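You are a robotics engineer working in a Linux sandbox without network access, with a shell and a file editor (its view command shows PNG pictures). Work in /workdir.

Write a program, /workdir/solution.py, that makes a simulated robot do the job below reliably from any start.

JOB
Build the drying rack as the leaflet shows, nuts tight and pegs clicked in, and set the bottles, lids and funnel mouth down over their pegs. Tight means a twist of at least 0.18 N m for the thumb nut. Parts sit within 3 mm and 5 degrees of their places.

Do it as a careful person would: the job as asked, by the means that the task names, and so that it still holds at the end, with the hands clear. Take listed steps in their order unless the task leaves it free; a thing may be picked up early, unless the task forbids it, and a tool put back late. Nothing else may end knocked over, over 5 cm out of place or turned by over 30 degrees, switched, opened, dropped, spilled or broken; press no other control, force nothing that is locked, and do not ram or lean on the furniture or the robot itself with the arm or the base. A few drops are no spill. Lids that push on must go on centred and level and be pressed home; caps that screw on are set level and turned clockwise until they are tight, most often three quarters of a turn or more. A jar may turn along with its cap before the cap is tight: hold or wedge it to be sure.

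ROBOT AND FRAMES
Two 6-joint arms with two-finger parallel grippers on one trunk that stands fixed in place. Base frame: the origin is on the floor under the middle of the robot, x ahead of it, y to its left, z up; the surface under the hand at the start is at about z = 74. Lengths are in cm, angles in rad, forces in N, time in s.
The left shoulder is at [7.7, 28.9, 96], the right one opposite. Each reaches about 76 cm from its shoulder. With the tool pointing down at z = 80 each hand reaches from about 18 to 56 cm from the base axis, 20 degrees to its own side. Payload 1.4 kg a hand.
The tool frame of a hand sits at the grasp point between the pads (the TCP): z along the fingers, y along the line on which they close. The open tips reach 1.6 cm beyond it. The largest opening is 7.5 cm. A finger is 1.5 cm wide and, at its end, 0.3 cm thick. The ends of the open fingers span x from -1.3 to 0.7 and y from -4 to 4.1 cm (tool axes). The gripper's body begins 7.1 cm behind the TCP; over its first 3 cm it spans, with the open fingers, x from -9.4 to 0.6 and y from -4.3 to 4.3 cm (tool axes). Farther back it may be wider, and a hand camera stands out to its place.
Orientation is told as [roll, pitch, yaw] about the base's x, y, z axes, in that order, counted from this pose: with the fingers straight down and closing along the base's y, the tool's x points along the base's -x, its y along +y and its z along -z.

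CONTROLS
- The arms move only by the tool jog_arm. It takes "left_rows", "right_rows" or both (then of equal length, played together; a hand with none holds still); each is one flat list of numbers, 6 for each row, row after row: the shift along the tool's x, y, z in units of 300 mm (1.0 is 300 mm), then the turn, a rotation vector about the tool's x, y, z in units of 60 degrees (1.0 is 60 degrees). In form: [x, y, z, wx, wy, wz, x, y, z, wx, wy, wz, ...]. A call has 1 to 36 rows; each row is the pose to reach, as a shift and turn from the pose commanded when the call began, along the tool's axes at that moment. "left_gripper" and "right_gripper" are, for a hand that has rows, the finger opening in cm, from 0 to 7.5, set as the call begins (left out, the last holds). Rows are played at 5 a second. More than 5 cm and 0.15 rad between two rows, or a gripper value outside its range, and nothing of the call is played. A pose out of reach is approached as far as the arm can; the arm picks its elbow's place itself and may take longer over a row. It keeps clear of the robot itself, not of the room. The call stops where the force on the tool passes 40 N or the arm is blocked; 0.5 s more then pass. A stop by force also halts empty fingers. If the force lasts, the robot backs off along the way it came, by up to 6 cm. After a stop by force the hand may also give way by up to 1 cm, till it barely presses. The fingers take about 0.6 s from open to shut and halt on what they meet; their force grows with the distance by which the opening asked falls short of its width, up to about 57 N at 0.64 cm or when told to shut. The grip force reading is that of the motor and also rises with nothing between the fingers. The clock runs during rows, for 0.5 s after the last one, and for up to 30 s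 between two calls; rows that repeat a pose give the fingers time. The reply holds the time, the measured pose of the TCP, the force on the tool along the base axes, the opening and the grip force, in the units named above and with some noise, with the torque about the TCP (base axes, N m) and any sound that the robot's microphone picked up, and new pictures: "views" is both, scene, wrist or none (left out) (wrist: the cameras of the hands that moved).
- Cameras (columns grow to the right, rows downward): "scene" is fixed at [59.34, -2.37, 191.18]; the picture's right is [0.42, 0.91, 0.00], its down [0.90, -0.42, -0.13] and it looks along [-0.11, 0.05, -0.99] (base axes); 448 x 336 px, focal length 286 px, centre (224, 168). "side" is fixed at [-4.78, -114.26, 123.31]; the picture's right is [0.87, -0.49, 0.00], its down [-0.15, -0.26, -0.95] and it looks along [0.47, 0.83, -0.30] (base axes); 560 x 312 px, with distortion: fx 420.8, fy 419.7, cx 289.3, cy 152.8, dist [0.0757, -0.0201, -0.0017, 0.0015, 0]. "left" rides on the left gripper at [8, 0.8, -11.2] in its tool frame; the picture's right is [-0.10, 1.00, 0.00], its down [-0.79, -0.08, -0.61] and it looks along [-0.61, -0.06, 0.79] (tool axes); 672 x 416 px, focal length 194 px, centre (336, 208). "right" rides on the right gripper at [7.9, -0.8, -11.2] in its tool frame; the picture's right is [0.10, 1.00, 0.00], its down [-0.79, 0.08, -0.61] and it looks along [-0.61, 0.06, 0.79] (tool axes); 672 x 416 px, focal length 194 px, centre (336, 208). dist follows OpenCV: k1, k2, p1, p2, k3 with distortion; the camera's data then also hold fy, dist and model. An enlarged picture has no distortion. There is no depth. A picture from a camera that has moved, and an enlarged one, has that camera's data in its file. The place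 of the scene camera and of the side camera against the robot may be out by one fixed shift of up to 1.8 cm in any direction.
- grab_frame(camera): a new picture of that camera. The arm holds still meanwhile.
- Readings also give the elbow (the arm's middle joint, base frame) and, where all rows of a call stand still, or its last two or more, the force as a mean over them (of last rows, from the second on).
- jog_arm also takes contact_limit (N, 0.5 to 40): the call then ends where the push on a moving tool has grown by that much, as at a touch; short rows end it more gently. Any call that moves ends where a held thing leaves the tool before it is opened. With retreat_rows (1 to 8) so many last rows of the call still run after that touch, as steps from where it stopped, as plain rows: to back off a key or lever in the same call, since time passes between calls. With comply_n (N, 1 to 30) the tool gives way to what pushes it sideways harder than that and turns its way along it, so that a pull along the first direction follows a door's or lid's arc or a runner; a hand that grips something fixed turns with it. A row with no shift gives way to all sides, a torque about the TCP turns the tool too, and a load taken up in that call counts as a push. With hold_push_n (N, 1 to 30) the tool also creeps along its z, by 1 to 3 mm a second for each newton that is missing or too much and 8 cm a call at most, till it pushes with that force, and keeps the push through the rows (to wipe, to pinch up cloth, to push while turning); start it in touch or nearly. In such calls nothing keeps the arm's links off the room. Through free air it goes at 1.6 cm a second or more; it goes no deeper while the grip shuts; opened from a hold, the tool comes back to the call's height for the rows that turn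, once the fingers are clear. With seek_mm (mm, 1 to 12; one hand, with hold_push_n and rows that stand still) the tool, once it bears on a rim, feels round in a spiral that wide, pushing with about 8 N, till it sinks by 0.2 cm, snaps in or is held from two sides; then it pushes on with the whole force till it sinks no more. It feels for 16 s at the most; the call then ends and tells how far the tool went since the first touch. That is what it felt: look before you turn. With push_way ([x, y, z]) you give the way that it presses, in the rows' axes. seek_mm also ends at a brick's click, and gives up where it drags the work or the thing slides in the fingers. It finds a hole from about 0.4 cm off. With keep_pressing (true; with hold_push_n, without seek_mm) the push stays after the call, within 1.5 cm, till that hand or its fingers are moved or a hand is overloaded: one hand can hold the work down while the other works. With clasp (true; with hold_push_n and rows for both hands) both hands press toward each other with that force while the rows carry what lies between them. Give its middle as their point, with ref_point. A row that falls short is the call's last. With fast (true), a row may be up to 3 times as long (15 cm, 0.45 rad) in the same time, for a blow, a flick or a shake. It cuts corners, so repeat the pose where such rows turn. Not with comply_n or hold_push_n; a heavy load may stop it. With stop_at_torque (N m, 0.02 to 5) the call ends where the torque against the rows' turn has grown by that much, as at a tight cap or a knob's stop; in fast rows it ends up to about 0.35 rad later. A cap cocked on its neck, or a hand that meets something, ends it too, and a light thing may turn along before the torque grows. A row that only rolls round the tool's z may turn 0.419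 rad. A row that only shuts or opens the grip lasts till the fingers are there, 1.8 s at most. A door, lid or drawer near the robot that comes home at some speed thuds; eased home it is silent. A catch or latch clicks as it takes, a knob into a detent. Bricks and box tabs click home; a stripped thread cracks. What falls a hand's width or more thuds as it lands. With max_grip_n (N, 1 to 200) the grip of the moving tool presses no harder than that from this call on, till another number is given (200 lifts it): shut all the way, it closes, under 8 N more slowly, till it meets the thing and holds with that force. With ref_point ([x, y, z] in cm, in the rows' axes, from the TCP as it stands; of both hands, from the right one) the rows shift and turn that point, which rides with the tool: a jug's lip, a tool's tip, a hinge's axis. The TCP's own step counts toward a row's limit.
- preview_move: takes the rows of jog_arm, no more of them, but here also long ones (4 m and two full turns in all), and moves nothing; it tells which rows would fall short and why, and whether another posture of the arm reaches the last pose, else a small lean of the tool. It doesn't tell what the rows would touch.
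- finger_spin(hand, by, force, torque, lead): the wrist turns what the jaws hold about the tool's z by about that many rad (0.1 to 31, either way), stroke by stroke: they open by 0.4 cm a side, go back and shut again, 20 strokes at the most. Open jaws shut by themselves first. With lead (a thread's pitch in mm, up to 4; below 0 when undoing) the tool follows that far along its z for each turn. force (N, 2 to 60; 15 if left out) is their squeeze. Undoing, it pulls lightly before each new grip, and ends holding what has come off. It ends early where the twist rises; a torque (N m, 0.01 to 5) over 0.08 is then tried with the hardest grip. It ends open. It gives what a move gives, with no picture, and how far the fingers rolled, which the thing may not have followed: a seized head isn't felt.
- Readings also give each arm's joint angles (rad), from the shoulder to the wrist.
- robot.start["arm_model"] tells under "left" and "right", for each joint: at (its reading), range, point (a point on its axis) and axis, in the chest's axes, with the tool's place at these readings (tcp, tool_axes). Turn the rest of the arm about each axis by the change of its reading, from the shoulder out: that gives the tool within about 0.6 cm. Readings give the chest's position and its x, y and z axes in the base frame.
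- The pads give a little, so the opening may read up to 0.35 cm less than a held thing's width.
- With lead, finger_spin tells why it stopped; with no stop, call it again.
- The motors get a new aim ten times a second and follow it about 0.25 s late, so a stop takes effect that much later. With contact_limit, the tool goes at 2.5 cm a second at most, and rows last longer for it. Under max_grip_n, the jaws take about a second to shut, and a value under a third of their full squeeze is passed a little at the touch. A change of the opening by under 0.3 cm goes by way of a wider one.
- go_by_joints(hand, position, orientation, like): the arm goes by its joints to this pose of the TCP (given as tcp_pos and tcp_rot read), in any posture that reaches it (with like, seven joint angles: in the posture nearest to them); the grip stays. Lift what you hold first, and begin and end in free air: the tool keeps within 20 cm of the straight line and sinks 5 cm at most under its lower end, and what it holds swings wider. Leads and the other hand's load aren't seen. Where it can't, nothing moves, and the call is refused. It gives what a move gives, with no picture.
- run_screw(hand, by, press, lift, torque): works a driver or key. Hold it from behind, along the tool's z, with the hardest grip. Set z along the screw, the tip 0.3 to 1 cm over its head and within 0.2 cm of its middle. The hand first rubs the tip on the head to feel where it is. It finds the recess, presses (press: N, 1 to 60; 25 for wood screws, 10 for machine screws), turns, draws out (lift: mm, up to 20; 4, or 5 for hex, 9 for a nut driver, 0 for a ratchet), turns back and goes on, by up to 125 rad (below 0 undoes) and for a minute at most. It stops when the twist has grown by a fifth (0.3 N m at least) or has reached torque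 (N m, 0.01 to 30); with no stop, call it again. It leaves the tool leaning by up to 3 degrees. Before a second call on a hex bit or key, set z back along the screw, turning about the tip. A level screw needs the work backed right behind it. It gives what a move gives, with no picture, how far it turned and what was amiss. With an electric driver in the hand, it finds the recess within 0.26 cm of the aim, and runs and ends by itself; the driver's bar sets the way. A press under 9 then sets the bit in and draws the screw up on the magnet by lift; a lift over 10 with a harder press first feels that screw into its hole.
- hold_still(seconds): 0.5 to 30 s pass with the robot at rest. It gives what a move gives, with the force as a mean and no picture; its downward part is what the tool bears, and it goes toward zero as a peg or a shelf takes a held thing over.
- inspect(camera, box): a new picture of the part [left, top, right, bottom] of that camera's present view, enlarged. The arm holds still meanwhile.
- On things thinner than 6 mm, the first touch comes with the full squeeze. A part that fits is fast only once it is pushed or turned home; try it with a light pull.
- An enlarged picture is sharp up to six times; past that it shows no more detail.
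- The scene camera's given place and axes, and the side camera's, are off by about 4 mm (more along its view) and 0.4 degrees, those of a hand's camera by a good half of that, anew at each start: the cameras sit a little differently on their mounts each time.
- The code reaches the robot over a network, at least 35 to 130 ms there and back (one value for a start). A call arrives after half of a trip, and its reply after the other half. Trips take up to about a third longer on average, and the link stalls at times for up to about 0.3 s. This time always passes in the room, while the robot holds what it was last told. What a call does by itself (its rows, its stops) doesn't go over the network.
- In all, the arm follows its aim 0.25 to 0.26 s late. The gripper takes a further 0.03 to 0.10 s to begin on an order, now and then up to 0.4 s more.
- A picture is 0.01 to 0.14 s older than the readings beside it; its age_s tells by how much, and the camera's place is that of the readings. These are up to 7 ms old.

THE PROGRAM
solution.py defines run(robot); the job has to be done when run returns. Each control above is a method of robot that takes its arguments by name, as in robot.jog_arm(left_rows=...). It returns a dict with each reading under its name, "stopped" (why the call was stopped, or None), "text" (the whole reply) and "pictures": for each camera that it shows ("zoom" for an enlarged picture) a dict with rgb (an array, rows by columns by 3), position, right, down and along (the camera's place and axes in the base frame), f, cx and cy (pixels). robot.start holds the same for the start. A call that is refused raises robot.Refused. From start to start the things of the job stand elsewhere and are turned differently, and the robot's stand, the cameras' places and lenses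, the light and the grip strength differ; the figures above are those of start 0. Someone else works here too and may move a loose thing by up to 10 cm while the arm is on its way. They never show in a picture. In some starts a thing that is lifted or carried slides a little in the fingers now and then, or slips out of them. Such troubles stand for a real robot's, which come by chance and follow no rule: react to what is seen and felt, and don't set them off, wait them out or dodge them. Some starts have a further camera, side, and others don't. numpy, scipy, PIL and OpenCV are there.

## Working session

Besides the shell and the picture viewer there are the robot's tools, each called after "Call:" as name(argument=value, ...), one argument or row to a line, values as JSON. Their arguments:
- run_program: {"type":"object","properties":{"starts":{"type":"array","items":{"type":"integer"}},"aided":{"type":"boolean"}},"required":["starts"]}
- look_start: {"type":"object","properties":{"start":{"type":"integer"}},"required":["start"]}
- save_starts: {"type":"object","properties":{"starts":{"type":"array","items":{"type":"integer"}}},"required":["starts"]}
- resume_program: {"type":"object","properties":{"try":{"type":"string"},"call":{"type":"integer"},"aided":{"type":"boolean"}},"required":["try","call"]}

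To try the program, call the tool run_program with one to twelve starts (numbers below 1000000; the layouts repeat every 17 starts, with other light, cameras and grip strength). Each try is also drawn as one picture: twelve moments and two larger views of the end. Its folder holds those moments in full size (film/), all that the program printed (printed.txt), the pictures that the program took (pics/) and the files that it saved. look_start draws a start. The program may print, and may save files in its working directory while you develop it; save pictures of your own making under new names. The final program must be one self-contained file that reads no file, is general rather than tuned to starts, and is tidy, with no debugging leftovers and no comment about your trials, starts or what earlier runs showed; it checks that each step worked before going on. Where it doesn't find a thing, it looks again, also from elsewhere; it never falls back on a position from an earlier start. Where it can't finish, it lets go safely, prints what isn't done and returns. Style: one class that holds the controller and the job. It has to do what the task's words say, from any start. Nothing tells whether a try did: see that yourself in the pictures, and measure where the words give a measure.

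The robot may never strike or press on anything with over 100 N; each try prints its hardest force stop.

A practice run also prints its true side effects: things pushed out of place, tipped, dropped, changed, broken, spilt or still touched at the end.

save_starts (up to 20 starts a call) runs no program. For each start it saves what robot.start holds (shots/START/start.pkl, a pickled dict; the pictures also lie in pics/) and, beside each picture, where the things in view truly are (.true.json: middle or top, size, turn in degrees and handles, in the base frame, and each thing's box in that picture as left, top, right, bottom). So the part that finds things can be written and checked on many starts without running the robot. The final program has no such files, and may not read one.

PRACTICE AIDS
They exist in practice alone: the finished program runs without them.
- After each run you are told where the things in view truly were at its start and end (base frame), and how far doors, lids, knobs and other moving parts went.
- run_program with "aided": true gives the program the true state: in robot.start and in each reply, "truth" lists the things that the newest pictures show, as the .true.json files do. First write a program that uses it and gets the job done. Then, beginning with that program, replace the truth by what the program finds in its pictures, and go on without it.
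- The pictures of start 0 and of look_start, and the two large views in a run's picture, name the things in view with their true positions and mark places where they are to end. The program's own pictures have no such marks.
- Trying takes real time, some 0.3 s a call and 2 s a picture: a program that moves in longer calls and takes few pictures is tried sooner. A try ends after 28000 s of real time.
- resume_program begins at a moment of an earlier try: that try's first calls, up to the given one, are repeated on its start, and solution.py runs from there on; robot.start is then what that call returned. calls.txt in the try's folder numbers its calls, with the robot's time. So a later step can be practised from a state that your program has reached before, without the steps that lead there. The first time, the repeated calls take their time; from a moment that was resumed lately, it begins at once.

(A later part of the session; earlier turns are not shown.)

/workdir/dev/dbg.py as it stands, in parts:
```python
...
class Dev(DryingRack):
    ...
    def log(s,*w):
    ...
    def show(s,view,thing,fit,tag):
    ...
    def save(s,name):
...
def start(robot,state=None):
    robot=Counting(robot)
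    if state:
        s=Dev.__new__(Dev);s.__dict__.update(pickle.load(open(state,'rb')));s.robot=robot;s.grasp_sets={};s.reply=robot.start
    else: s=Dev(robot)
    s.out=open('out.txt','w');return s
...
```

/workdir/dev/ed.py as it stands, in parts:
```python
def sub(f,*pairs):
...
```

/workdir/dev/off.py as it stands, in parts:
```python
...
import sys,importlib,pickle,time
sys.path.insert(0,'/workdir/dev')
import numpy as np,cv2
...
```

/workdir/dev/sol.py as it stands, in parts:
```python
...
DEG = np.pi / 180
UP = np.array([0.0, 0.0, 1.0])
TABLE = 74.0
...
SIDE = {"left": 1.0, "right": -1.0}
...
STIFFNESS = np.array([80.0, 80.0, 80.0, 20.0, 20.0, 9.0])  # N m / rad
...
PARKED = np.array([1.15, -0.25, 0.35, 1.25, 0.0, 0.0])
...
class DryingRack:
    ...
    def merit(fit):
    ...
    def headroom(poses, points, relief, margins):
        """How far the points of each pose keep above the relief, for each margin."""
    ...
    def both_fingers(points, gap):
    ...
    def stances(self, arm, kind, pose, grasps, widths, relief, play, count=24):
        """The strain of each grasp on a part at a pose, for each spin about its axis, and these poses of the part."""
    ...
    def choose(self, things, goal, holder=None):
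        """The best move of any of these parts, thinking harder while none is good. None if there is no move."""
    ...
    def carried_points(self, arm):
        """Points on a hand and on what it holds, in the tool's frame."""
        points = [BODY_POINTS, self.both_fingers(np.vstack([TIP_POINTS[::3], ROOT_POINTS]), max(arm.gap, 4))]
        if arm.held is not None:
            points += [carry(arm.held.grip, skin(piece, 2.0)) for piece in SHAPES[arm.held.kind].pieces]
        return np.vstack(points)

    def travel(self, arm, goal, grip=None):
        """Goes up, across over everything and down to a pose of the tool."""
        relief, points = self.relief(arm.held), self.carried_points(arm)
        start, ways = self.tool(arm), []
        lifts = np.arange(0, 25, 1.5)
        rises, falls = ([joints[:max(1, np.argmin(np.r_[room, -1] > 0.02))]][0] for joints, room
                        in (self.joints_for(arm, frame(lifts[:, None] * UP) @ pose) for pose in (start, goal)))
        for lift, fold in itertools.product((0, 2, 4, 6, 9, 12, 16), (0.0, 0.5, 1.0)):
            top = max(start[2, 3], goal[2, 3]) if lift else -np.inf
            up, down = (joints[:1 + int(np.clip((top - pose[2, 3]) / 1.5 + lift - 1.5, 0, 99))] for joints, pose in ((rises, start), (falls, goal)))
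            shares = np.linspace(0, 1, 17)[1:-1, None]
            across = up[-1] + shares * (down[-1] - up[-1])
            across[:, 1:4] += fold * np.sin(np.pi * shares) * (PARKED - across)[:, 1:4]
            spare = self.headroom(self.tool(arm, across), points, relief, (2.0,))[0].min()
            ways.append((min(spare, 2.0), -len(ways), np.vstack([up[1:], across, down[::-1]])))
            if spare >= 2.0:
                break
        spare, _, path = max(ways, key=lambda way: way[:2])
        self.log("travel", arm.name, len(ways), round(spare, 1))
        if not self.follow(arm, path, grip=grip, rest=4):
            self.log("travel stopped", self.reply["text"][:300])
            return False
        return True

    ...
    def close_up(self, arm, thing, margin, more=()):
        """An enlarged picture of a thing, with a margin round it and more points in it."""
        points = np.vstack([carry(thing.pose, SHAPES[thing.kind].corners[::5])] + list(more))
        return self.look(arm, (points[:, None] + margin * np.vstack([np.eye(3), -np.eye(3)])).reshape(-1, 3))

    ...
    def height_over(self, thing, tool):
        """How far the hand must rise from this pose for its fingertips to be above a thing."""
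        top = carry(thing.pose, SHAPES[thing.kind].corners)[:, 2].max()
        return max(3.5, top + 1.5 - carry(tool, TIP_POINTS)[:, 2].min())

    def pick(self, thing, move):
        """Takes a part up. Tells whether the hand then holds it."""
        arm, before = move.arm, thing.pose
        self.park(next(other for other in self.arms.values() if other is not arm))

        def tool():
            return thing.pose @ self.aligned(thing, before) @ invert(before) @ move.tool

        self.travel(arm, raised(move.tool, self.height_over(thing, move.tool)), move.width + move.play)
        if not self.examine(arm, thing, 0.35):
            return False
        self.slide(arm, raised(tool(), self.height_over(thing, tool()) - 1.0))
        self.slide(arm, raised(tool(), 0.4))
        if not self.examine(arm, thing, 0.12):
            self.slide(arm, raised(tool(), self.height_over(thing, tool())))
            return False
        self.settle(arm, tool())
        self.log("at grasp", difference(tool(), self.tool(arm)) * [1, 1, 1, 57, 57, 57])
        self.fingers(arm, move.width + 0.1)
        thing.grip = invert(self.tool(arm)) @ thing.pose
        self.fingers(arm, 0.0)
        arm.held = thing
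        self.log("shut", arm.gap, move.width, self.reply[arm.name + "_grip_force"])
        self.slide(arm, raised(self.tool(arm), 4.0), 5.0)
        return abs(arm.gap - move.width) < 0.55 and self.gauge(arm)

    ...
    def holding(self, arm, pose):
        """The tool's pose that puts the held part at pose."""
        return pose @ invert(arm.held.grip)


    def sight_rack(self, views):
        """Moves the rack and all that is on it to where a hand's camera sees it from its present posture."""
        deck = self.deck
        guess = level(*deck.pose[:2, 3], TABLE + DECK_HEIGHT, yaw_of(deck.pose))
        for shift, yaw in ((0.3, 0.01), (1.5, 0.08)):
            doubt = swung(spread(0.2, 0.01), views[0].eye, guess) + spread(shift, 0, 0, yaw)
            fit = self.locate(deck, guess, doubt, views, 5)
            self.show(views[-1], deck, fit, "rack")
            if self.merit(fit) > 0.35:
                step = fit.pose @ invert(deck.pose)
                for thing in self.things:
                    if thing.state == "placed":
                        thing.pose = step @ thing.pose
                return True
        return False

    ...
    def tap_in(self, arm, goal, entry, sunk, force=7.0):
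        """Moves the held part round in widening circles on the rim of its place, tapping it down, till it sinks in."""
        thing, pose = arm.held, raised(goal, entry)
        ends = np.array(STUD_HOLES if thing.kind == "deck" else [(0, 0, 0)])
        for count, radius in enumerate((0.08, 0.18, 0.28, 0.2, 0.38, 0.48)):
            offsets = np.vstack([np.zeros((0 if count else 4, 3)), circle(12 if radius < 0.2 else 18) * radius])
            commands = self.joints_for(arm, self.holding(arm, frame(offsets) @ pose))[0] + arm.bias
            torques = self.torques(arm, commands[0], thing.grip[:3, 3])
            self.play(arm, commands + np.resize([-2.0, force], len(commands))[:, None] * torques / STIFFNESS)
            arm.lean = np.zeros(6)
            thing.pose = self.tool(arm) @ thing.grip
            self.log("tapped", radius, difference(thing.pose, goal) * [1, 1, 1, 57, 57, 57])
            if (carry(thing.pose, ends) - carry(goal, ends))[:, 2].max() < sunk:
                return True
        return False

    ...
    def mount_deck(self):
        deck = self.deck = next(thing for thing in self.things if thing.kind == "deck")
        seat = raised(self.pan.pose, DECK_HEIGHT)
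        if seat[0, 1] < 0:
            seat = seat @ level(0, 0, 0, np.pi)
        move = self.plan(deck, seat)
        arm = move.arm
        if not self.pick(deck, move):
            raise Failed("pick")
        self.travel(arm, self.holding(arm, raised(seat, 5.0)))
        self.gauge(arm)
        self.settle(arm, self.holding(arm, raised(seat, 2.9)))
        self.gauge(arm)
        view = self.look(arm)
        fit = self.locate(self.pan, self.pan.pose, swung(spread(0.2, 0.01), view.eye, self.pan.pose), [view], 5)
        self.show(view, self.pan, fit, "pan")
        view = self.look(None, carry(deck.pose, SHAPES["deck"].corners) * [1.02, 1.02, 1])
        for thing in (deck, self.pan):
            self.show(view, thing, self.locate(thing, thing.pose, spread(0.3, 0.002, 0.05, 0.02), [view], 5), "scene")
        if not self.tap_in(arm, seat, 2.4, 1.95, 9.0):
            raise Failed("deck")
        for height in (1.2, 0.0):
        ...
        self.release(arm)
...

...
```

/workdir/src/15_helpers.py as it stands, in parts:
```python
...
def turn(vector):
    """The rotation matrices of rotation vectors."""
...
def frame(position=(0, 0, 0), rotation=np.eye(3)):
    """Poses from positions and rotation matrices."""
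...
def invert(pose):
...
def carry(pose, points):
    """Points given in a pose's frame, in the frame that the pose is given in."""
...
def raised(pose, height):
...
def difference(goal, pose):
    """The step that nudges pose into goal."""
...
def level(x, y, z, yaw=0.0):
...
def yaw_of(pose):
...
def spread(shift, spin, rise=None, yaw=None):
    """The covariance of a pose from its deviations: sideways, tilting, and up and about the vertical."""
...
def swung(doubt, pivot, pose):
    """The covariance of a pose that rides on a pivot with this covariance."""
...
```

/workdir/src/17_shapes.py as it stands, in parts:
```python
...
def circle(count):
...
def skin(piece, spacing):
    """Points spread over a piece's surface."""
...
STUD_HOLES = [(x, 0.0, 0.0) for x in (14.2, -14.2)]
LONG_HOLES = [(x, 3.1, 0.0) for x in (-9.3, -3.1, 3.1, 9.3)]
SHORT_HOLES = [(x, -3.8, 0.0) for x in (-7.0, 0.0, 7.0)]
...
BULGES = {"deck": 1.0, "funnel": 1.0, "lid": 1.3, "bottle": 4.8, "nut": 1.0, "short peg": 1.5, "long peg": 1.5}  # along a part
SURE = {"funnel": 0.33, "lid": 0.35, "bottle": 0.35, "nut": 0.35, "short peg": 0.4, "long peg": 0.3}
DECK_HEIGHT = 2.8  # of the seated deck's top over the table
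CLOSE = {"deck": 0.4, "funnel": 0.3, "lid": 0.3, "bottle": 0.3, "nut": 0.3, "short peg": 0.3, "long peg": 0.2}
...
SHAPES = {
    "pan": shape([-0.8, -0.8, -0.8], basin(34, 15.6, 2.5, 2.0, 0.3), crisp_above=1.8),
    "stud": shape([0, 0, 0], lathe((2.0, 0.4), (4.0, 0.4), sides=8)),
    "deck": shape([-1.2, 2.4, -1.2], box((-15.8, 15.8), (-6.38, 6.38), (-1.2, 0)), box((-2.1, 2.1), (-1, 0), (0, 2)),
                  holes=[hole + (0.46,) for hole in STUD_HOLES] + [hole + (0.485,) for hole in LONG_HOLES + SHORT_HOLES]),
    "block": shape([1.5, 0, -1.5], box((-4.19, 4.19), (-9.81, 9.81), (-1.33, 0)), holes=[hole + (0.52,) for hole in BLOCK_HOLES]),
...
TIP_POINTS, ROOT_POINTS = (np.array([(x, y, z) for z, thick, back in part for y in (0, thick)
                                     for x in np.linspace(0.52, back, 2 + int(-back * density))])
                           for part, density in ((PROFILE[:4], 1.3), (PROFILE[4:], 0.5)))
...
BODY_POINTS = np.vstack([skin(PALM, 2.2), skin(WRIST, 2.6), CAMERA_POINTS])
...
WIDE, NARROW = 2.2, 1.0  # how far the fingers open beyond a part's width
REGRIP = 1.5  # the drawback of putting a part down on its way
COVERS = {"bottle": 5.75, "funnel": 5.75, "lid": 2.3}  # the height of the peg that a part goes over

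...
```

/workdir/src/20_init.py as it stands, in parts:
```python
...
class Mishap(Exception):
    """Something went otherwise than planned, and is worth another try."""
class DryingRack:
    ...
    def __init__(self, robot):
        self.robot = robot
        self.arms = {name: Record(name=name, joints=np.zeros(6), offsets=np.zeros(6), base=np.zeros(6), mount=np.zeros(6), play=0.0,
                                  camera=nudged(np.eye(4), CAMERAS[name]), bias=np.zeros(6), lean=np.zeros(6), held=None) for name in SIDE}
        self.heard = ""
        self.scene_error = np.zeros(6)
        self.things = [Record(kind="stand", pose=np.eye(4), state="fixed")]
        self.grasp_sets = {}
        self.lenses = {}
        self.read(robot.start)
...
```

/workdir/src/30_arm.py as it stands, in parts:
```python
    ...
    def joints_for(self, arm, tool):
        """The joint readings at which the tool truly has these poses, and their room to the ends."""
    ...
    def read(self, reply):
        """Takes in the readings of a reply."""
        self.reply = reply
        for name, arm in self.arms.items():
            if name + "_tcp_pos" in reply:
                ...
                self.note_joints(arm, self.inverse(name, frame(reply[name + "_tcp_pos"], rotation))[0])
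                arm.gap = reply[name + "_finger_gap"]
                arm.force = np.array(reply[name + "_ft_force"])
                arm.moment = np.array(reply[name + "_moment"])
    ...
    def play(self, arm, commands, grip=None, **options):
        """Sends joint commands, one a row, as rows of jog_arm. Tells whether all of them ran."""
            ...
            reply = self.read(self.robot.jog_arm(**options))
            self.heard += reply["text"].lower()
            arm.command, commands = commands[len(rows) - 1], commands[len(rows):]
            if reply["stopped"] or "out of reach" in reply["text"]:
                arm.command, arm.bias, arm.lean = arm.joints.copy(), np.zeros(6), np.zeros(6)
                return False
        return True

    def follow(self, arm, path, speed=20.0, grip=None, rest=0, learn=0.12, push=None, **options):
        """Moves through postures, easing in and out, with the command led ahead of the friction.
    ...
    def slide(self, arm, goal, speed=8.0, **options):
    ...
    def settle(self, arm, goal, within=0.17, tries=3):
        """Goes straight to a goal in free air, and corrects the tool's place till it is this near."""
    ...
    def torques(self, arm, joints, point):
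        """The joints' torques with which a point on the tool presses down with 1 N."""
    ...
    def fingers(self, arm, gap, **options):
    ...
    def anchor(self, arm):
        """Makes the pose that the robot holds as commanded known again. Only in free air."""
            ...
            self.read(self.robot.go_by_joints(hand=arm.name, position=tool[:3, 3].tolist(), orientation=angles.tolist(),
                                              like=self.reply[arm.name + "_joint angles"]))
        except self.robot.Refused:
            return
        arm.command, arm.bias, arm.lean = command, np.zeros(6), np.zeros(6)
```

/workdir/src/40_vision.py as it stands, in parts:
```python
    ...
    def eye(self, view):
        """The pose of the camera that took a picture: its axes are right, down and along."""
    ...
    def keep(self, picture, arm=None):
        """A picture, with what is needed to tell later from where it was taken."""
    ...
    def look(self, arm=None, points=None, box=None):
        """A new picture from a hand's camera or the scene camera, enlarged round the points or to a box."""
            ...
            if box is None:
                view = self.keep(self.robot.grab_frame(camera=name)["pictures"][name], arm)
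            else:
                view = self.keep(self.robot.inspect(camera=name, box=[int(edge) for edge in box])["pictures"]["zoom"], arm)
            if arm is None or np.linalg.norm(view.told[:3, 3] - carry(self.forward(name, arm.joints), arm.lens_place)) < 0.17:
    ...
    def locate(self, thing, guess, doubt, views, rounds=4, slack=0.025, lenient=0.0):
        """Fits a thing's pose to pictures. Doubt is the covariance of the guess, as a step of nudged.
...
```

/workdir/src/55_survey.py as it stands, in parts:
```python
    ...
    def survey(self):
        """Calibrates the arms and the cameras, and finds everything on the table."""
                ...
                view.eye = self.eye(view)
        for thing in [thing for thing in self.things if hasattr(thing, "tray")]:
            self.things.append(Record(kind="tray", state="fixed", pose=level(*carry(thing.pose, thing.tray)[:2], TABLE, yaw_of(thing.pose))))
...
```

```bash
cd /workdir; cat > src/70_hand.py <<'EOF'
    # ------------------------------------------------------------------ measuring from close by

    def close_up(self, arm, thing, margin, more=()):
        """An enlarged picture of a thing, with a margin round it and more points in it."""
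        points = np.vstack([carry(thing.pose, SHAPES[thing.kind].corners[::5])] + list(more))
        return self.look(arm, (points[:, None] + margin * np.vstack([np.eye(3), -np.eye(3)])).reshape(-1, 3))

    @staticmethod
    def refit(thing, pose):
        """Gives a thing a new pose, which for a round part leaves its spin about its axis as it was."""
        between = pose[:3, :3].T @ thing.pose[:3, :3]
        spin = np.arctan2(between[1, 0] - between[0, 1], between[0, 0] + between[1, 1])
        thing.pose = pose if thing.kind == "deck" else pose @ level(0, 0, 0, spin)

    def floor_under(self, thing, point):
        return point[2] - self.headroom(frame(point), np.zeros((1, 3)), self.relief(thing, thing.pose), (0,))[0]

    def examine(self, arm, thing, shift):
        """Measures a resting part from close by. Tells whether it is about where it was thought to be."""
        view = self.close_up(arm, thing, 1.0 + 2 * shift)
        if thing.kind == "deck":
            fit = self.locate(thing, thing.pose, spread(shift, 0.005, 0.15, 0.02), [view], 5)
        else:
            fit = self.locate(thing, thing.pose, spread(shift, 0.07, 0.2), [view], 5, 0.015, 0.6)
            if fit.pose[2, 2] > np.cos(7 * DEG):
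                middle = carry(fit.pose, BULGES[thing.kind] * UP)
                floor = self.floor_under(thing, middle)
                guess = level(middle[0], middle[1], floor if abs(floor - fit.pose[2, 3]) < 0.45 else fit.pose[2, 3])
                upright = self.locate(thing, guess, spread(0.2, 0.004, 0.1), [view], 4, 0.015, 0.6)
                fit = upright if upright.score > fit.score - 0.05 else fit
        self.show(view, thing, fit, "examine")
        if self.merit(fit) < CLOSE[thing.kind]:
            return False
        self.refit(thing, fit.pose)
        return True

    def grips(self, arm):
        """Whether the fingers still have the part between them."""
        return arm.gap > arm.held.width - 0.55

    def gauge(self, arm, view=None):
        """Measures how the held part sits in the fingers."""
        thing, tool = arm.held, self.tool(arm)
        if not self.grips(arm):
            raise Mishap(f"the {thing.kind} slipped out")
        thing.pose = tool @ thing.grip
        view = view or self.close_up(arm, thing, 1.2)
        axes = np.kron(np.eye(2), tool[:3, :3])
        for slip in (1, 4):
            doubt = np.diag(np.square([0.12 * slip, 0.08, 0.12 * slip, 0.02, 0.035 * slip, 0.02]))
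            fit = self.locate(thing, thing.pose, swung(axes @ doubt @ axes.T, tool, thing.pose), [view], 5, 0.015, 0.6)
            self.show(view, thing, fit, "gauge")
            if self.merit(fit) > CLOSE[thing.kind]:
                self.refit(thing, fit.pose)
                thing.grip = invert(tool) @ thing.pose
                return

    def sight_rack(self, views):
        """Moves the rack and all that is on it to where a hand's camera sees it from its present posture."""
        deck = self.deck
        guess = level(*deck.pose[:2, 3], TABLE + DECK_HEIGHT, yaw_of(deck.pose))
        for shift, yaw in ((0.3, 0.01), (1.5, 0.08)):
            doubt = swung(spread(0.2, 0.01), views[0].eye, guess) + spread(shift, 0, 0, yaw)
            fit = self.locate(deck, guess, doubt, views, 5)
            self.show(views[-1], deck, fit, "rack")
            if self.merit(fit) > 0.35:
                step = fit.pose @ invert(deck.pose)
                for thing in self.things:
                    if thing.state == "placed":
                        thing.pose = step @ thing.pose
                return
        raise Mishap("the rack is not where it was")

    def survey_part(self, arm, thing, place):
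        """Measures a part on the rack, and gives how far it is from a place: aside, above and leaning."""
        views = [self.look(arm), self.close_up(arm, thing, 1.8)]
        self.sight_rack(views)
        fit = self.locate(thing, thing.pose, spread(0.15, 0.03, 0.2), views[1:], 5, 0.015, 0.6)
        self.show(views[1], thing, fit, "check")
        if self.merit(fit) < CLOSE[thing.kind]:
            raise Mishap(f"the {thing.kind} is not where it was put")
        self.refit(thing, fit.pose)
        miss = invert(self.deck.pose @ place) @ thing.pose
        self.log("sits", thing.kind, miss[:3, 3], np.degrees(miss[:2, 2]))
        return np.linalg.norm(miss[:2, 3]), miss[2, 3], np.arccos(min(miss[2, 2], 1))

    # ------------------------------------------------------------------ taking and putting

    def carried_points(self, arm):
        """Points on a hand and on what it holds, in the tool's frame."""
        points = [BODY_POINTS, self.both_fingers(np.vstack([TIP_POINTS[::3], ROOT_POINTS]), max(arm.gap, 4))]
        if arm.held is not None:
            points += [carry(arm.held.grip, skin(piece, 2.0)) for piece in SHAPES[arm.held.kind].pieces]
        return np.vstack(points)

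    def travel(self, arm, goal, grip=None):
        """Goes up, across over everything and down to a pose of the tool."""
        relief, points = {2.0: np.maximum(self.relief(arm.held)[2.0], TABLE + 6.5)}, self.carried_points(arm)
        ends, columns, ways = (self.tool(arm), goal), [], []
        for pose in ends:
            joints, room = self.joints_for(arm, frame(np.arange(0, 25, 1.5)[:, None] * UP) @ pose)
            columns.append(joints[:max(1, np.argmin(np.r_[room, -1] > 0.01))])
        for lift, fold in itertools.product((-99, 0, 3, 6, 9, 12, 16, 21), (0.0, 0.5, 1.0)):
            top = min(pose[2, 3] for pose in ends) + lift
            up, down = (joints[:1 + max(0, int((top - pose[2, 3]) / 1.5))] for joints, pose in zip(columns, ends))
            shares = np.linspace(0, 1, 25)[1:-1, None]
            across = up[-1] + shares * (down[-1] - up[-1])
            across[:, 1:4] += fold * np.sin(np.pi * shares) * (PARKED - across)[:, 1:4]
            spare = self.headroom(self.tool(arm, across), points, relief, (2.0,))[0].min()
            ways.append((min(spare, 2.0), -len(ways), np.vstack([up[1:], across, down[::-1]])))
            if spare >= 2.0:
                break
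        spare, _, path = max(ways, key=lambda way: way[:2])
        self.log("travel", arm.name, len(ways), round(spare, 1), np.degrees(path[-1]).round())
        self.follow(arm, path, grip=grip, rest=4)

    def park(self, arm):
        joints = PARKED * [SIDE[arm.name], 1, 1, 1, 1, 1]
        if np.abs(arm.joints - joints).max() > 0.1:
            self.travel(arm, self.tool(arm, joints))

    def reach_in(self, arm, goal, grip=None):
        """Travels to a pose once the other arm is out of the way."""
        self.park(next(other for other in self.arms.values() if other is not arm))
        self.travel(arm, goal, grip)

    def rise(self, arm, height):
        """Goes straight up into free air."""
        self.slide(arm, raised(self.tool(arm), height), 6.0, rest=2)
        if arm.adrift:
            self.anchor(arm)

    @staticmethod
    def height_over(thing, tool):
        """How far the hand must rise from this pose for its fingertips to be above a thing."""
        top = carry(thing.pose, SHAPES[thing.kind].corners)[:, 2].max()
        return max(3.0, top + 1.5 - carry(tool, TIP_POINTS)[:, 2].min())

    @staticmethod
    def holding(arm, pose):
        """The tool's pose that puts the held part at pose."""
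        return pose @ invert(arm.held.grip)

    def pick(self, move):
        """Takes a part up, unless it lies so far off that the move must be planned anew."""
        thing, arm = move.thing, move.arm
        thing.pose = move.start
        over = self.height_over(thing, thing.pose @ move.grasp)
        self.reach_in(arm, raised(thing.pose @ move.grasp, over), move.width + move.play)
        if not self.examine(arm, thing, 0.35):
            self.empty_places.append((thing.kind, thing.pose[:3, 3]))
            raise Mishap(f"the {thing.kind} is not where it was")
        miss = difference(thing.pose @ move.grasp, move.start @ move.grasp)
        if np.linalg.norm(miss[:3]) > 1.0 or np.linalg.norm(miss[3:]) > 12 * DEG:
            return
        self.slide(arm, raised(thing.pose @ move.grasp, over - 0.7))
        self.slide(arm, raised(thing.pose @ move.grasp, 0.5), 6.0, rest=2)
        self.examine(arm, thing, 0.1)
        self.settle(arm, thing.pose @ move.grasp)
        self.log("at grasp", difference(thing.pose @ move.grasp, self.tool(arm)) * [1, 1, 1, 57, 57, 57])
        self.fingers(arm, move.width + 0.2)
        thing.grip, thing.width, thing.home = invert(self.tool(arm)) @ thing.pose, move.width, thing.pose
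        self.fingers(arm, 0.0)
        self.log("shut", arm.gap, move.width)
        if abs(arm.gap - move.width + 0.1) > 0.45:
            self.fingers(arm, move.width + move.play)
            raise Mishap(f"the fingers missed the {thing.kind}")
        arm.held = thing
        self.rise(arm, 3.5)
        self.gauge(arm)

    def release(self, arm):
        """Lets the arm go slack, opens the fingers and goes straight up till they are clear of the part."""
        thing = arm.held
        arm.lean = np.zeros(6)
        self.follow(arm, [arm.joints], learn=0.0)
        thing.pose, arm.held = self.tool(arm) @ thing.grip, None
        self.fingers(arm, thing.width + NARROW)
        self.rise(arm, self.height_over(thing, self.tool(arm)))

    def set_down(self, arm, pose):
        """Lowers the held part the last bit onto what is under it, and lets it go."""
        thing = arm.held
        self.settle(arm, self.holding(arm, raised(pose, 0.45)), 0.1)
        self.slide(arm, self.holding(arm, raised(pose, -0.1)), 2.0, push=(thing.grip[:3, 3], 0, 1.2), rest=1)
        self.log("set down", difference(self.tool(arm) @ thing.grip, pose) * [1, 1, 1, 57, 57, 57])
        self.release(arm)

    def put_down(self, arm, pose):
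        """Puts the held part on the table."""
        thing = arm.held
        self.travel(arm, self.holding(arm, raised(pose, 3.0)))
        self.gauge(arm)
        self.set_down(arm, pose)
        thing.pose = pose

    def fetch(self, kind, goal):
        """Takes up a part so that it can go to a goal, gripping it anew on the way if need be.

        Gives the arm that holds it, and the goal with the spin that suits this arm.
        """
        for _ in range(9):
            holder = next((arm for arm in self.arms.values() if arm.held), None)
            loose = [thing for thing in self.things if thing.kind == kind and thing.state == "loose"]
            loose = [thing for thing in loose if np.linalg.norm(thing.pose[:3, 3] - goal[:3, 3]) < 3] or loose
            move = self.choose([holder.held] if holder else loose, goal, holder) if loose else None
            if move is None:
                raise Mishap(f"no {kind} was found within reach")
            self.log("move", kind, move.arm.name, round(move.cost, 1), "final" if move.final else move.end[:3, 2:].T,
                     move.thing.pose[:3, 3], move.grasp[:3, 2:].T)
            if holder is None:
                self.pick(move)
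            elif move.final:
                return holder, move.end
            else:
                self.put_down(holder, move.end)
        raise Mishap(f"the {kind} could not be gripped well")

    def line_up(self, arm, place, heights):
        """Lowers the held part over a place in the deck's frame, measuring both at each height. Gives the goal."""
        thing = arm.held
        for height in heights:
            self.slide(arm, self.holding(arm, raised(self.deck.pose @ place, height)), 6.0, rest=3)
            thing.pose = self.tool(arm) @ thing.grip
            views = [self.look(arm), self.close_up(arm, thing, 1.5, [(self.deck.pose @ place)[:3, 3]])]
            self.gauge(arm, views[1])
            self.sight_rack(views)
            self.log("miss", height, difference(raised(self.deck.pose @ place, height), thing.pose) * [1, 1, 1, 57, 57, 57])
        return self.deck.pose @ place

    def tap_in(self, arm, goal, entry, sunk, force=7.0):
        """Moves the held part round in widening circles on the rim of its place, tapping it down, till it sinks in."""
        thing, pose = arm.held, raised(goal, entry)
        ends = np.array(STUD_HOLES if thing.kind == "deck" else [(0, 0, 0)])
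        for count, radius in enumerate((0.08, 0.18, 0.28, 0.2, 0.38, 0.48)):
            offsets = np.vstack([np.zeros((0 if count else 4, 3)), circle(12 if radius < 0.2 else 18) * radius])
            pushes = np.r_[np.resize([-2.0, force], len(offsets)), force, force]
            commands = self.joints_for(arm, self.holding(arm, frame(np.r_[offsets, offsets[[-1, -1]]]) @ pose))[0] + arm.bias
            self.play(arm, commands + pushes[:, None] * self.torques(arm, commands[0], thing.grip[:3, 3]) / STIFFNESS)
            arm.lean = np.zeros(6)
            thing.pose = self.tool(arm) @ thing.grip
            self.log("tapped", radius, difference(thing.pose, goal) * [1, 1, 1, 57, 57, 57])
            if (carry(thing.pose, ends) - carry(goal, ends))[:, 2].max() < sunk:
                return True
        return False

EOF
cat > src/80_job.py <<'EOF'
    # ------------------------------------------------------------------ the steps of the job

    def bring(self, kind, place, height):
        """Brings a part to a height over a place in the deck's frame. Gives its arm, and the place as it is spun."""
        arm, goal = self.fetch(kind, self.deck.pose @ place)
        self.travel(arm, self.holding(arm, raised(goal, height)))
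        return arm, invert(self.deck.pose) @ goal

    def mount_deck(self, _):
        """Lays the deck on the pan's studs, its row of four holes away from the robot."""
        def seat():
            return raised(self.pan.pose, DECK_HEIGHT) @ level(0, 0, 0, np.pi * (self.pan.pose[0, 1] < 0))

        arm, _ = self.fetch("deck", seat())
        deck = arm.held
        self.travel(arm, self.holding(arm, raised(seat(), 5.0)))
        self.gauge(arm)
        self.settle(arm, self.holding(arm, raised(seat(), 2.9)))
        self.gauge(arm)
        if not self.tap_in(arm, seat(), 2.4, 1.95, 9.0):
            raise Mishap("the deck did not find its studs")
        for height in (1.2, 0.0):
            self.slide(arm, self.holding(arm, raised(seat(), height)), 3.0, push=(deck.grip[:3, 3], 3, 3))
        self.release(arm)
        deck.pose, deck.state = seat(), "placed"
        self.sight_rack([self.look(arm)])
        self.log("deck at", deck.pose[:3, 3], np.degrees(yaw_of(deck.pose)), np.degrees(deck.pose[2, :2]))
        return deck

    def start_nut(self, place):
        """Sets a thumb nut on a stud."""
        arm, place = self.bring("nut", place, 4.5)
        nut = arm.held
        if not any(self.tap_in(arm, self.line_up(arm, place, heights), 1.2, 0.87) for heights in ((3.0, 1.7), (1.9,))):
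            raise Mishap("the nut did not find its stud")
        self.release(arm)
        aside, above, lean = self.survey_part(arm, nut, place)
        if aside > 0.3 or above > 0.98:
            raise Mishap("the nut does not sit on its stud")
        return nut

    def widest_stroke(self, nut, goal):
        """The arm and the grasp that can turn a nut farthest, with the nut's first and last spin."""
        relief, strokes = self.relief(nut), []
        grasps, widths, tilts, drawbacks = self.grasps("nut")
        for arm in self.arms.values():
            costs, poses = self.stances(arm, "nut", goal, grasps, widths, relief, NARROW, 48)
            for grasp, drawback, row in zip(grasps, drawbacks, np.roll(costs, 24, 1)):
                edges = np.flatnonzero(np.diff(np.r_[0, row < 2.2, 0])).reshape(-1, 2)
                strokes += [Record(arm=arm, grasp=grasp, first=yaw_of(poses[end - 25]), span=(end - 1 - begin) * 7.5 * DEG,
                                   drawback=drawback + row[begin:end].mean()) for begin, end in edges]
        if not strokes:
            raise Mishap("the nut is out of reach")
        return max(strokes, key=lambda stroke: stroke.span - stroke.drawback)

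    def tighten(self, nut, place):
        """Screws a nut down stroke by stroke, till it lies on the deck and twice in a row resists the turn."""
        stroke = self.widest_stroke(nut, self.deck.pose @ place)
        arm, height, stops, turned = stroke.arm, (invert(self.deck.pose) @ nut.pose)[2, 3], 0, np.inf
        self.log("stroke", arm.name, np.degrees(stroke.span), stroke.grasp[:3, 2:].T)

        def tool(share, lift=0.0):
            centre = (self.deck.pose @ place)[:3, 3] + (max(height, 0) + lift) * UP
            return frame(centre, turn(np.multiply.outer(stroke.first - share * stroke.span, UP))) @ stroke.grasp

        self.reach_in(arm, tool(0, 3.0), nut.width + WIDE)
        shares = np.linspace(0, 1, 25)
        for _ in range(int(60 / stroke.span)):
            if turned > 9:
                aside, height, _ = self.survey_part(arm, nut, place)
                if aside > 0.6:
                    raise Mishap("the nut came off its stud")
                turned = 0.0
                if stops > 1 and height < 0.2:
                    return
                self.slide(arm, tool(0, 1.5), grip=nut.width + 1.4)
            self.settle(arm, tool(0), 0.12, 2)
            self.fingers(arm, 0.0)
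            gap, before = arm.gap, self.tool(arm)
            whole = self.follow(arm, self.joints_for(arm, tool(shares[1:]))[0], push=([0, 0, 1], 2.5, 2.5), stop_at_torque=TIGHT)
            angle = -difference(self.tool(arm), before)[5] % (2 * np.pi) if not whole else stroke.span
            self.log("stroked", whole, gap, arm.gap, np.degrees(angle), arm.moment, arm.force, self.heard)
            height -= PITCH * angle / (2 * np.pi)
            stops = 0 if whole else stops + 1 if angle < 0.6 else 1
            turned += angle if whole else np.inf
            self.fingers(arm, nut.width + 1.4)
            if turned > 9:
                self.rise(arm, 2.5)
                self.travel(arm, tool(0, 3.0))
            else:
                self.follow(arm, self.joints_for(arm, tool(shares[-2::-1]))[0], rest=1)
        raise Mishap("the nut did not get tight")

    def fit_nut(self, place):
        nut = self.start_nut(place)
        self.tighten(nut, place)
        return nut

    def fit_peg(self, kind, place):
        """Sets a peg in a hole and presses it till it clicks."""
        arm, place = self.bring(kind, place, 4.5)
        peg, self.heard = arm.held, ""
        if not any(self.tap_in(arm, self.line_up(arm, place, heights), 1.0, 0.6, 6.0) for heights in ((3.0, 1.5), (1.7,))):
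            raise Mishap("the peg did not find its hole")
        for force in (13, 19, 26):
            if "snap" not in self.heard:
                self.slide(arm, self.holding(arm, self.deck.pose @ place), 2.0, push=(peg.grip[:3, 3], 6, force), rest=2)
                self.log("pressed", force, difference(self.tool(arm) @ peg.grip, self.deck.pose @ place) * [1, 1, 1, 57, 57, 57], self.heard)
        self.release(arm)
        peg.pose = self.deck.pose @ place
        if "snap" not in self.heard and self.survey_part(arm, peg, place)[1] > 0.15:
            raise Mishap("the peg did not click")
        return peg

    def fit_cover(self, kind, place):
        """Sets a bottle, a lid or the funnel mouth down over a peg."""
        arm, place = self.bring(kind, place, COVERS[kind] + 2.5)
        cover = arm.held
        self.set_down(arm, self.line_up(arm, place, (COVERS[kind] + 1.2, 1.2)))
        aside, above, lean = self.survey_part(arm, cover, place)
        if aside > 0.25 or above > 0.3 or lean > 4 * DEG:
            raise Mishap(f"the {kind} does not sit right")
        return cover

    def install(self, kind, hole):
        place = frame(np.array(hole) - ("peg" in kind) * UP)
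        if kind == "deck":
            thing = self.mount_deck(place)
        elif kind == "nut":
            thing = self.fit_nut(place)
        elif "peg" in kind:
            thing = self.fit_peg(kind, place)
        else:
            thing = self.fit_cover(kind, place)
        thing.state, thing.place = "placed", place
        return thing

EOF
cat > /tmp/e3.py <<'EOF'
import sys; sys.path.insert(0,'/workdir/dev')
from ed import sub
sub('src/30_arm.py','''        self.reply = reply
''','''        self.reply = reply if "time_s" in reply else self.reply
        self.heard += "".join(line for line in reply["text"].lower().splitlines() if "heard" in line)
''','''                arm.gap = reply[name + "_finger_gap"]
''','''                arm.gap, arm.angles = reply[name + "_finger_gap"], reply[name + "_joint angles"]
''','''        self.heard = ""
        while''','''        while''','''            self.heard += reply["text"].lower()
''','',
'''                arm.command, arm.bias, arm.lean = arm.joints.copy(), np.zeros(6), np.zeros(6)
                return False
''','''                self.log("STOP", reply["stopped"], "|", [line for line in reply["text"].splitlines() if "reach" in line or "stop" in line])
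                arm.command, arm.bias, arm.lean, arm.adrift = arm.joints.copy(), np.zeros(6), np.zeros(6), True
                if "stop_at_torque" in options:
                    return False
                raise Mishap(reply["stopped"] or "a pose was out of reach")
''','''                                              like=self.reply[arm.name + "_joint angles"]))''','''                                              like=arm.angles))''',
'''        arm.command, arm.bias, arm.lean = command, np.zeros(6), np.zeros(6)''','''        arm.command, arm.bias, arm.lean, arm.adrift = command, np.zeros(6), np.zeros(6), False''')
sub('src/40_vision.py','''self.keep(self.robot.grab_frame(camera=name)["pictures"][name], arm)''','''self.keep(self.read(self.robot.grab_frame(camera=name))["pictures"][name], arm)''',
'''self.keep(self.robot.inspect(camera=name, box=[int(edge) for edge in box])["pictures"]["zoom"], arm)''','''self.keep(self.read(self.robot.inspect(camera=name, box=[int(edge) for edge in box]))["pictures"]["zoom"], arm)''')
sub('src/20_init.py','held=None)','held=None, adrift=False)','''        self.grasp_sets = {}
''','''        self.empty_places = []
        self.grasp_sets = {}
''')
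sub('src/17_shapes.py','''COVERS = {''','''PITCH = 0.125  # of the studs' thread
TIGHT = 0.35  # the twist at which a stroke on a nut ends, in N m
COVERS = {''','''DECK_HEIGHT = 2.8''','''STEPS = ([("deck", (0, 0, 0))] + [("nut", hole) for hole in STUD_HOLES] + [("long peg", hole) for hole in LONG_HOLES]
         + [("short peg", hole) for hole in SHORT_HOLES] + [("funnel", LONG_HOLES[3])]
         + [("bottle", hole) for hole in LONG_HOLES[:3]] + [("lid", hole) for hole in SHORT_HOLES])
DECK_HEIGHT = 2.8''')
sub('src/55_survey.py','''        for thing in [thing for thing in self.things if hasattr(thing, "tray")]:''','''        self.deck = next(thing for thing in self.things if thing.kind == "deck")
        self.things += [Record(kind="stud", state="placed", pose=self.pan.pose @ frame(hole)) for hole in STUD_HOLES]
        for thing in [thing for thing in self.things if hasattr(thing, "tray")]:''')
sub('dev/dbg.py',"s.grasp_sets={};s.reply=robot.start","s.grasp_sets={};s.reply=robot.start;s.heard='';s.__dict__.setdefault('empty_places',[]);[a.__dict__.setdefault('adrift',False) for a in s.arms.values()];s.deck=next(t for t in s.things if t.kind=='deck')")
EOF
python3 /tmp/e3.py; cat > dev/t_a.py <<'EOF'
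def steps(s):
    s.survey();s.save('survey')
    for i,(k,h) in enumerate(STEPS):
        s.log('STEP',i,k);s.install(k,h);s.save(str(i))
    for a in s.arms.values(): s.park(a)
EOF
dev/build.sh dev/dbg.py dev/t_a.py
```

```text
(no output)
```

Call:
run_program(
  starts=[0,13],
)

```text
start 0: the program ran to its end; ended at 494 s after 252 calls; force stops 0; side effects: dr board r is still touched; picture: runs/033_start0/film.png
truly, at the start (base frame, cm): drip pan middle [53.6, 7.0, 76.0], turned -90.0 degrees; peg deck middle [51.1, 35.2, 76.2], turned 0.0 degrees; wide-mouth bottle middle [40.3, -18.1, 76.7], turned 90.0 degrees; deep lid middle [41.7, 45.6, 75.9], turned -12.0 degrees; wide-mouth bottle middle [40.3, -25.7, 76.7], turned 90.0 degrees; deep lid middle [47.2, 56.4, 75.3], turned 109.0 degrees; wide-mouth bottle middle [40.3, -33.3, 76.7], turned 90.0 degrees; deep lid middle [63.2, 45.0, 75.9], turned 2.0 degrees; small funnel middle [64.9, 57.3, 77.3], turned 70.0 degrees; thumb nut middle [65.9, 13.3, 74.8], turned -26.0 degrees; thumb nut middle [70.0, -29.5, 74.8], turned -70.0 degrees; long peg middle [74.1, -37.0, 77.4], turned 161.0 degrees; long peg middle [49.2, -42.4, 77.4], turned 78.0 degrees; long peg middle [35.2, -12.8, 77.4], turned 13.0 degrees; long peg middle [64.1, -41.5, 77.4], turned -141.0 degrees; short peg middle [34.5, 6.1, 75.6], turned 90.0 degrees
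truly, at the end (base frame, cm): drip pan middle [53.4, 7.0, 76.0], turned -91.0 degrees; peg deck middle [53.3, 7.1, 77.2], turned -91.0 degrees; wide-mouth bottle middle [40.3, -18.1, 76.7], turned 90.0 degrees; deep lid middle [41.7, 45.6, 75.9], turned -12.0 degrees; wide-mouth bottle middle [40.3, -25.7, 76.7], turned 90.0 degrees; deep lid middle [47.2, 56.4, 75.3], turned 109.0 degrees; wide-mouth bottle middle [40.3, -33.3, 76.7], turned 90.0 degrees; deep lid middle [63.2, 45.0, 75.9], turned 2.0 degrees; small funnel middle [64.9, 57.3, 77.3], turned 70.0 degrees; thumb nut middle [53.2, -7.2, 77.6], turned -109.0 degrees; thumb nut middle [70.0, -29.5, 74.8], turned -70.0 degrees; long peg middle [74.1, -37.0, 77.4], turned 161.0 degrees; long peg middle [49.2, -42.4, 77.4], turned 78.0 degrees; long peg middle [35.2, -12.8, 77.4], turned 13.0 degrees; long peg middle [64.1, -41.5, 77.4], turned -141.0 degrees; short peg middle [34.5, 6.1, 75.6], turned 90.0 degrees

start 13: the program ran to its end; ended at 408 s after 225 calls; force stops 0; side effects: none; picture: runs/033_start13/film.png
truly, at the start (base frame, cm): drip pan middle [43.6, -3.0, 76.0], turned -90.0 degrees; peg deck middle [41.2, 24.7, 76.2], turned -2.0 degrees; wide-mouth bottle middle [30.3, -28.1, 76.7], turned 90.0 degrees; deep lid middle [43.0, 35.7, 75.9], turned -16.0 degrees; wide-mouth bottle middle [30.3, -35.7, 76.7], turned 90.0 degrees; deep lid middle [61.4, 49.0, 75.3], turned -71.0 degrees; wide-mouth bottle middle [30.3, -43.3, 76.7], turned 90.0 degrees; deep lid middle [29.5, 6.0, 75.3], turned 129.0 degrees; small funnel middle [55.1, 36.2, 77.9], turned -95.0 degrees; thumb nut middle [51.6, -45.8, 75.4], turned 138.0 degrees; thumb nut middle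 [56.6, -17.0, 74.8], turned -91.0 degrees; long peg middle [57.6, -33.4, 78.0], turned 42.0 degrees; long peg middle [22.1, -12.4, 77.4], turned -97.0 degrees; long peg middle [20.3, -38.3, 77.4], turned 174.0 degrees; long peg middle [40.2, -52.8, 77.4], turned -103.0 degrees; short peg middle [51.0, -35.0, 76.2], turned -97.0 degrees
truly, at the end (base frame, cm): drip pan middle [43.7, -3.0, 76.0], turned -90.0 degrees; peg deck middle [43.6, -2.9, 77.2], turned -90.0 degrees; wide-mouth bottle middle [30.3, -28.1, 76.7], turned 90.0 degrees; deep lid middle [43.0, 35.7, 75.9], turned -16.0 degrees; wide-mouth bottle middle [30.3, -35.7, 76.7], turned 90.0 degrees; deep lid middle [61.4, 49.0, 75.3], turned -71.0 degrees; wide-mouth bottle middle [30.3, -43.3, 76.7], turned 90.0 degrees; deep lid middle [29.5, 6.0, 75.3], turned 129.0 degrees; small funnel middle [55.1, 36.2, 77.9], turned -95.0 degrees; thumb nut middle [51.6, -45.8, 75.4], turned 138.0 degrees; thumb nut middle [43.7, -17.2, 77.6], turned -67.0 degrees; long peg middle [57.6, -33.4, 78.0], turned 42.0 degrees; long peg middle [22.1, -12.4, 77.4], turned -97.0 degrees; long peg middle [20.3, -38.3, 77.4], turned 174.0 degrees; long peg middle [40.2, -52.8, 77.4], turned -103.0 degrees; short peg middle [51.0, -35.0, 76.2], turned -97.0 degrees
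```

```bash
cd /workdir; for d in 033_start0 033_start13; do echo == $d; awk '/STEP 0/{f=1} f' runs/$d/out.txt | grep -v "  (" | cut -c1-230 | tail -52; done
```

```text
== 033_start0
[306s c38 #168] stroked True 2.66 2.66 150.0 [ 0.25 -0.23  0.07] [-11.8  -7.2   3. ] 
[321s c38 #174] stroked True 2.5 2.5 150.0 [ 0.05 -0.09  0.09] [-7.7 -6.2  2.3] 
[335s c38 #180] stroked True 2.62 2.62 150.0 [-0.23  0.1   0.09] [ 0.8 -0.9  0.9] 
[350s c38 #185] stroked True 2.66 2.66 150.0 [ 0.24 -0.1   0.09] [-11.1  -8.3   3.1] 
[353s c38 #187] travel right 3 2.0 [ 20.  66. -50.  70.  32. -82.]
[360s c38 #190] sits nut [-0.01  0.11  0.19] [-0.1  -0.22]
[368s c38 #194] stroked True 2.56 2.53 150.0 [ 0.07 -0.2   0.09] [-10.2  -7.9   2.2] 
[385s c38 #199] stroked True 2.62 2.62 150.0 [ 0.27 -0.16  0.06] [-8.1 -5.8  2. ] 
[401s c38 #204] stroked True 2.66 2.66 150.0 [0.01 0.07 0.07] [-6.8 -6.4  2.6] 
[415s c38 #209] stroked True 2.53 2.5 150.0 [-0.01  0.12  0.1 ] [-9.1 -6.5  2.8] 
[418s c38 #211] travel right 3 2.0 [ 20.  66. -50.  70.  32. -82.]
[425s c38 #214] sits nut [-0.03  0.08 -0.03] [-0.11 -0.21]
[436s c38 #219] stroked True 2.62 2.62 150.0 [-0.18  0.3   0.11] [-7.3 -6.3  2.3] 
[450s c38 #225] STOP stopped in row 16 (right hand): the torque grew by the amount asked; the commanded pose is now the measured one | ['stopped in row 16 (right hand): the torque grew by the amount asked; the commanded pose is no
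[450s c38 #225] stroked False 2.66 2.66 108.303 [ 0.13 -0.06 -0.2 ] [4.  3.1 2. ] 
[454s c38 #228] travel right 3 2.0 [ 20.  66. -49.  70.  32. -82.]
[461s c39 #231] sits nut [-0.    0.09 -0.08] [-0.14  0.4 ]
[466s c39 #235] STOP stopped in row 3 (right hand): the torque grew by the amount asked; the commanded pose is now the measured one | ['stopped in row 3 (right hand): the torque grew by the amount asked; the commanded pose is now 
[466s c39 #235] stroked False 2.5 2.5 6.96 [ 0.21 -0.08 -0.22] [-10.   -2.1  -2.6] 
[470s c39 #238] travel right 3 2.0 [ 20.  65. -48.  69.  32. -82.]
[475s c39 #241] sits nut [-0.06  0.08 -0.12] [0.23 0.24]
[475s c39 #241] SAVED 1 call 241
[475s c39 #241] STEP 2 nut
[475s c39 #241] move nut right 3.7 final [ 69.93 -29.76  74.11] [[ 0.82  0.   -0.57]
 [-0.95  0.    2.26]]
[475s c39 #241] travel right 9 2.0 [ -0.  62. -23.   3.   2.  -3.]
[490s c39 #249] at grasp [-0.23  0.07 -1.02  0.08  0.37  0.01]
[492s c39 #251] shut 0.0 2.74
Traceback (most recent call last):
  File "solution.py", line 1543, in run
    try: s=begin(robot);steps(s)
                        ~~~~~^^^
  File "solution.py", line 1556, in steps
    s.log('STEP',i,k);s.install(k,h);s.save(str(i))
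                      ~~~~~~~~~^^^^^
  File "solution.py", line 1494, in install
    thing = self.fit_nut(place)
  File "solution.py", line 1459, in fit_nut
    nut = self.start_nut(place)
  File "solution.py", line 1396, in start_nut
    arm, place = self.bring("nut", place, 4.5)
                 ~~~~~~~~~~^^^^^^^^^^^^^^^^^^^
  File "solution.py", line 1369, in bring
    arm, goal = self.fetch(kind, self.deck.pose @ place)
                ~~~~~~~~~~^^^^^^^^^^^^^^^^^^^^^^^^^^^^^^
  File "solution.py", line 1330, in fetch
    self.pick(move)
    ~~~~~~~~~^^^^^^
  File "solution.py", line 1285, in pick
    raise Mishap(f"the fingers missed the {thing.kind}")
<run_path>.Mishap: the fingers missed the nut
[494s c39 #252] END
== 033_start13
[159s c32 #109] miss 3.0 [ 0.05  0.29 -0.32  1.05  0.25 -0.08]
[161s c32 #112] miss 1.7 [-0.15  0.14 -0.07  0.3   0.16  0.16]
[165s c32 #113] tapped 0.08 [-0.07 -0.1   1.07 -0.12  0.13 -0.06]
[169s c32 #114] tapped 0.18 [ 0.08 -0.09  0.57 -0.16 -0.1   0.16]
[172s c33 #119] sits nut [ 0.03 -0.08  0.61] [0.2  0.07]
[172s c33 #119] stroke right 232.5 [[ 0.    0.   -1.  ]
 [-0.1   0.    2.05]]
[172s c33 #119] travel right 3 2.0 [  23.   36.    5.   55.    1. -114.]
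[178s c33 #121] unsteady [-0.09  0.16 -0.01]
[179s c33 #123] unsteady [-0.09  0.15 -0.01]
[180s c33 #126] sits nut [-0.01 -0.06  0.41] [ 0.73 -0.31]
[196s c33 #132] stroked True 2.58 2.52 232.5 [0.01 0.01 0.05] [5.4 1.3 2. ] 
[210s c33 #139] STOP stopped in row 6 (right hand): the torque grew by the amount asked; the commanded pose is now the measured one | ['stopped in row 6 (right hand): the torque grew by the amount asked; the commanded pose is now 
[210s c33 #139] stroked False 2.6 2.6 24.317 [ 0.4  -0.59 -0.07] [ 1.1  0.4 -0.6] 
[214s c33 #142] travel right 3 2.0 [  23.   36.    5.   55.    1. -114.]
[218s c34 #145] sits nut [-0.02 -0.03  0.36] [0.31 0.02]
[231s c34 #150] stroked True 2.62 2.61 232.5 [-0.15  0.31  0.09] [7.9 0.5 0.2] 
[250s c34 #157] stroked True 2.51 2.5 232.5 [0.05 0.09 0.06] [ 5.4 -0.5  2.2] 
[270s c34 #164] stroked True 2.56 2.54 232.5 [ 0.16 -0.14  0.05] [ 7.3 -0.3  0. ] 
[273s c34 #166] travel right 3 2.0 [  23.   36.    5.   55.    1. -114.]
[282s c34 #169] unsteady [-0.05  0.17  0.  ]
[283s c34 #171] unsteady [-0.05  0.17  0.01]
[284s c34 #174] sits nut [ 0.   -0.02  0.15] [0.01 0.15]
[297s c34 #179] stroked True 2.63 2.63 232.5 [ 0.18 -0.56  0.01] [ 1.2 -0.6  0.9] 
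[317s c34 #187] stroked True 2.67 2.67 232.5 [-0.06 -0.08  0.04] [5.1 1.2 1.6] 
[338s c34 #195] stroked True 2.66 2.66 232.5 [-0.01 -0.27  0.03] [ 2.  -0.9  2.5] 
[341s c34 #197] travel right 3 2.0 [  23.   36.    5.   55.    1. -114.]
[349s c34 #201] sits nut [-0.01  0.   -0.1 ] [ 0.21 -0.79]
[363s c34 #206] stroked True 2.6 2.6 232.5 [ 0.07 -0.03  0.05] [ 1.  -0.7  1.9] 
[383s c34 #213] stroked True 2.51 2.51 232.5 [-0.06 -0.24  0.06] [ 4.5 -0.3  2.4] 
[398s c35 #219] STOP stopped in row 15 (right hand): the torque grew by the amount asked; the commanded pose is now the measured one | ['stopped in row 15 (right hand): the torque grew by the amount asked; the commanded pose is no
[398s c35 #219] stroked False 2.56 2.48 92.721 [-0.18  0.07 -0.15] [-0.4  0.6  0.7] 
[402s c35 #222] travel right 3 2.0 [  23.   36.    5.   55.    1. -114.]
Traceback (most recent call last):
  File "solution.py", line 1543, in run
    try: s=begin(robot);steps(s)
                        ~~~~~^^^
  File "solution.py", line 1556, in steps
    s.log('STEP',i,k);s.install(k,h);s.save(str(i))
                      ~~~~~~~~~^^^^^
  File "solution.py", line 1494, in install
    thing = self.fit_nut(place)
  File "solution.py", line 1460, in fit_nut
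    self.tighten(nut, place)
    ~~~~~~~~~~~~^^^^^^^^^^^^
  File "solution.py", line 1434, in tighten
    aside, height, _ = self.survey_part(arm, nut, place)
                       ~~~~~~~~~~~~~~~~^^^^^^^^^^^^^^^^^
  File "solution.py", line 1199, in survey_part
    raise Mishap(f"the {thing.kind} is not where it was put")
<run_path>.Mishap: the nut is not where it was put
[408s c35 #225] END
```

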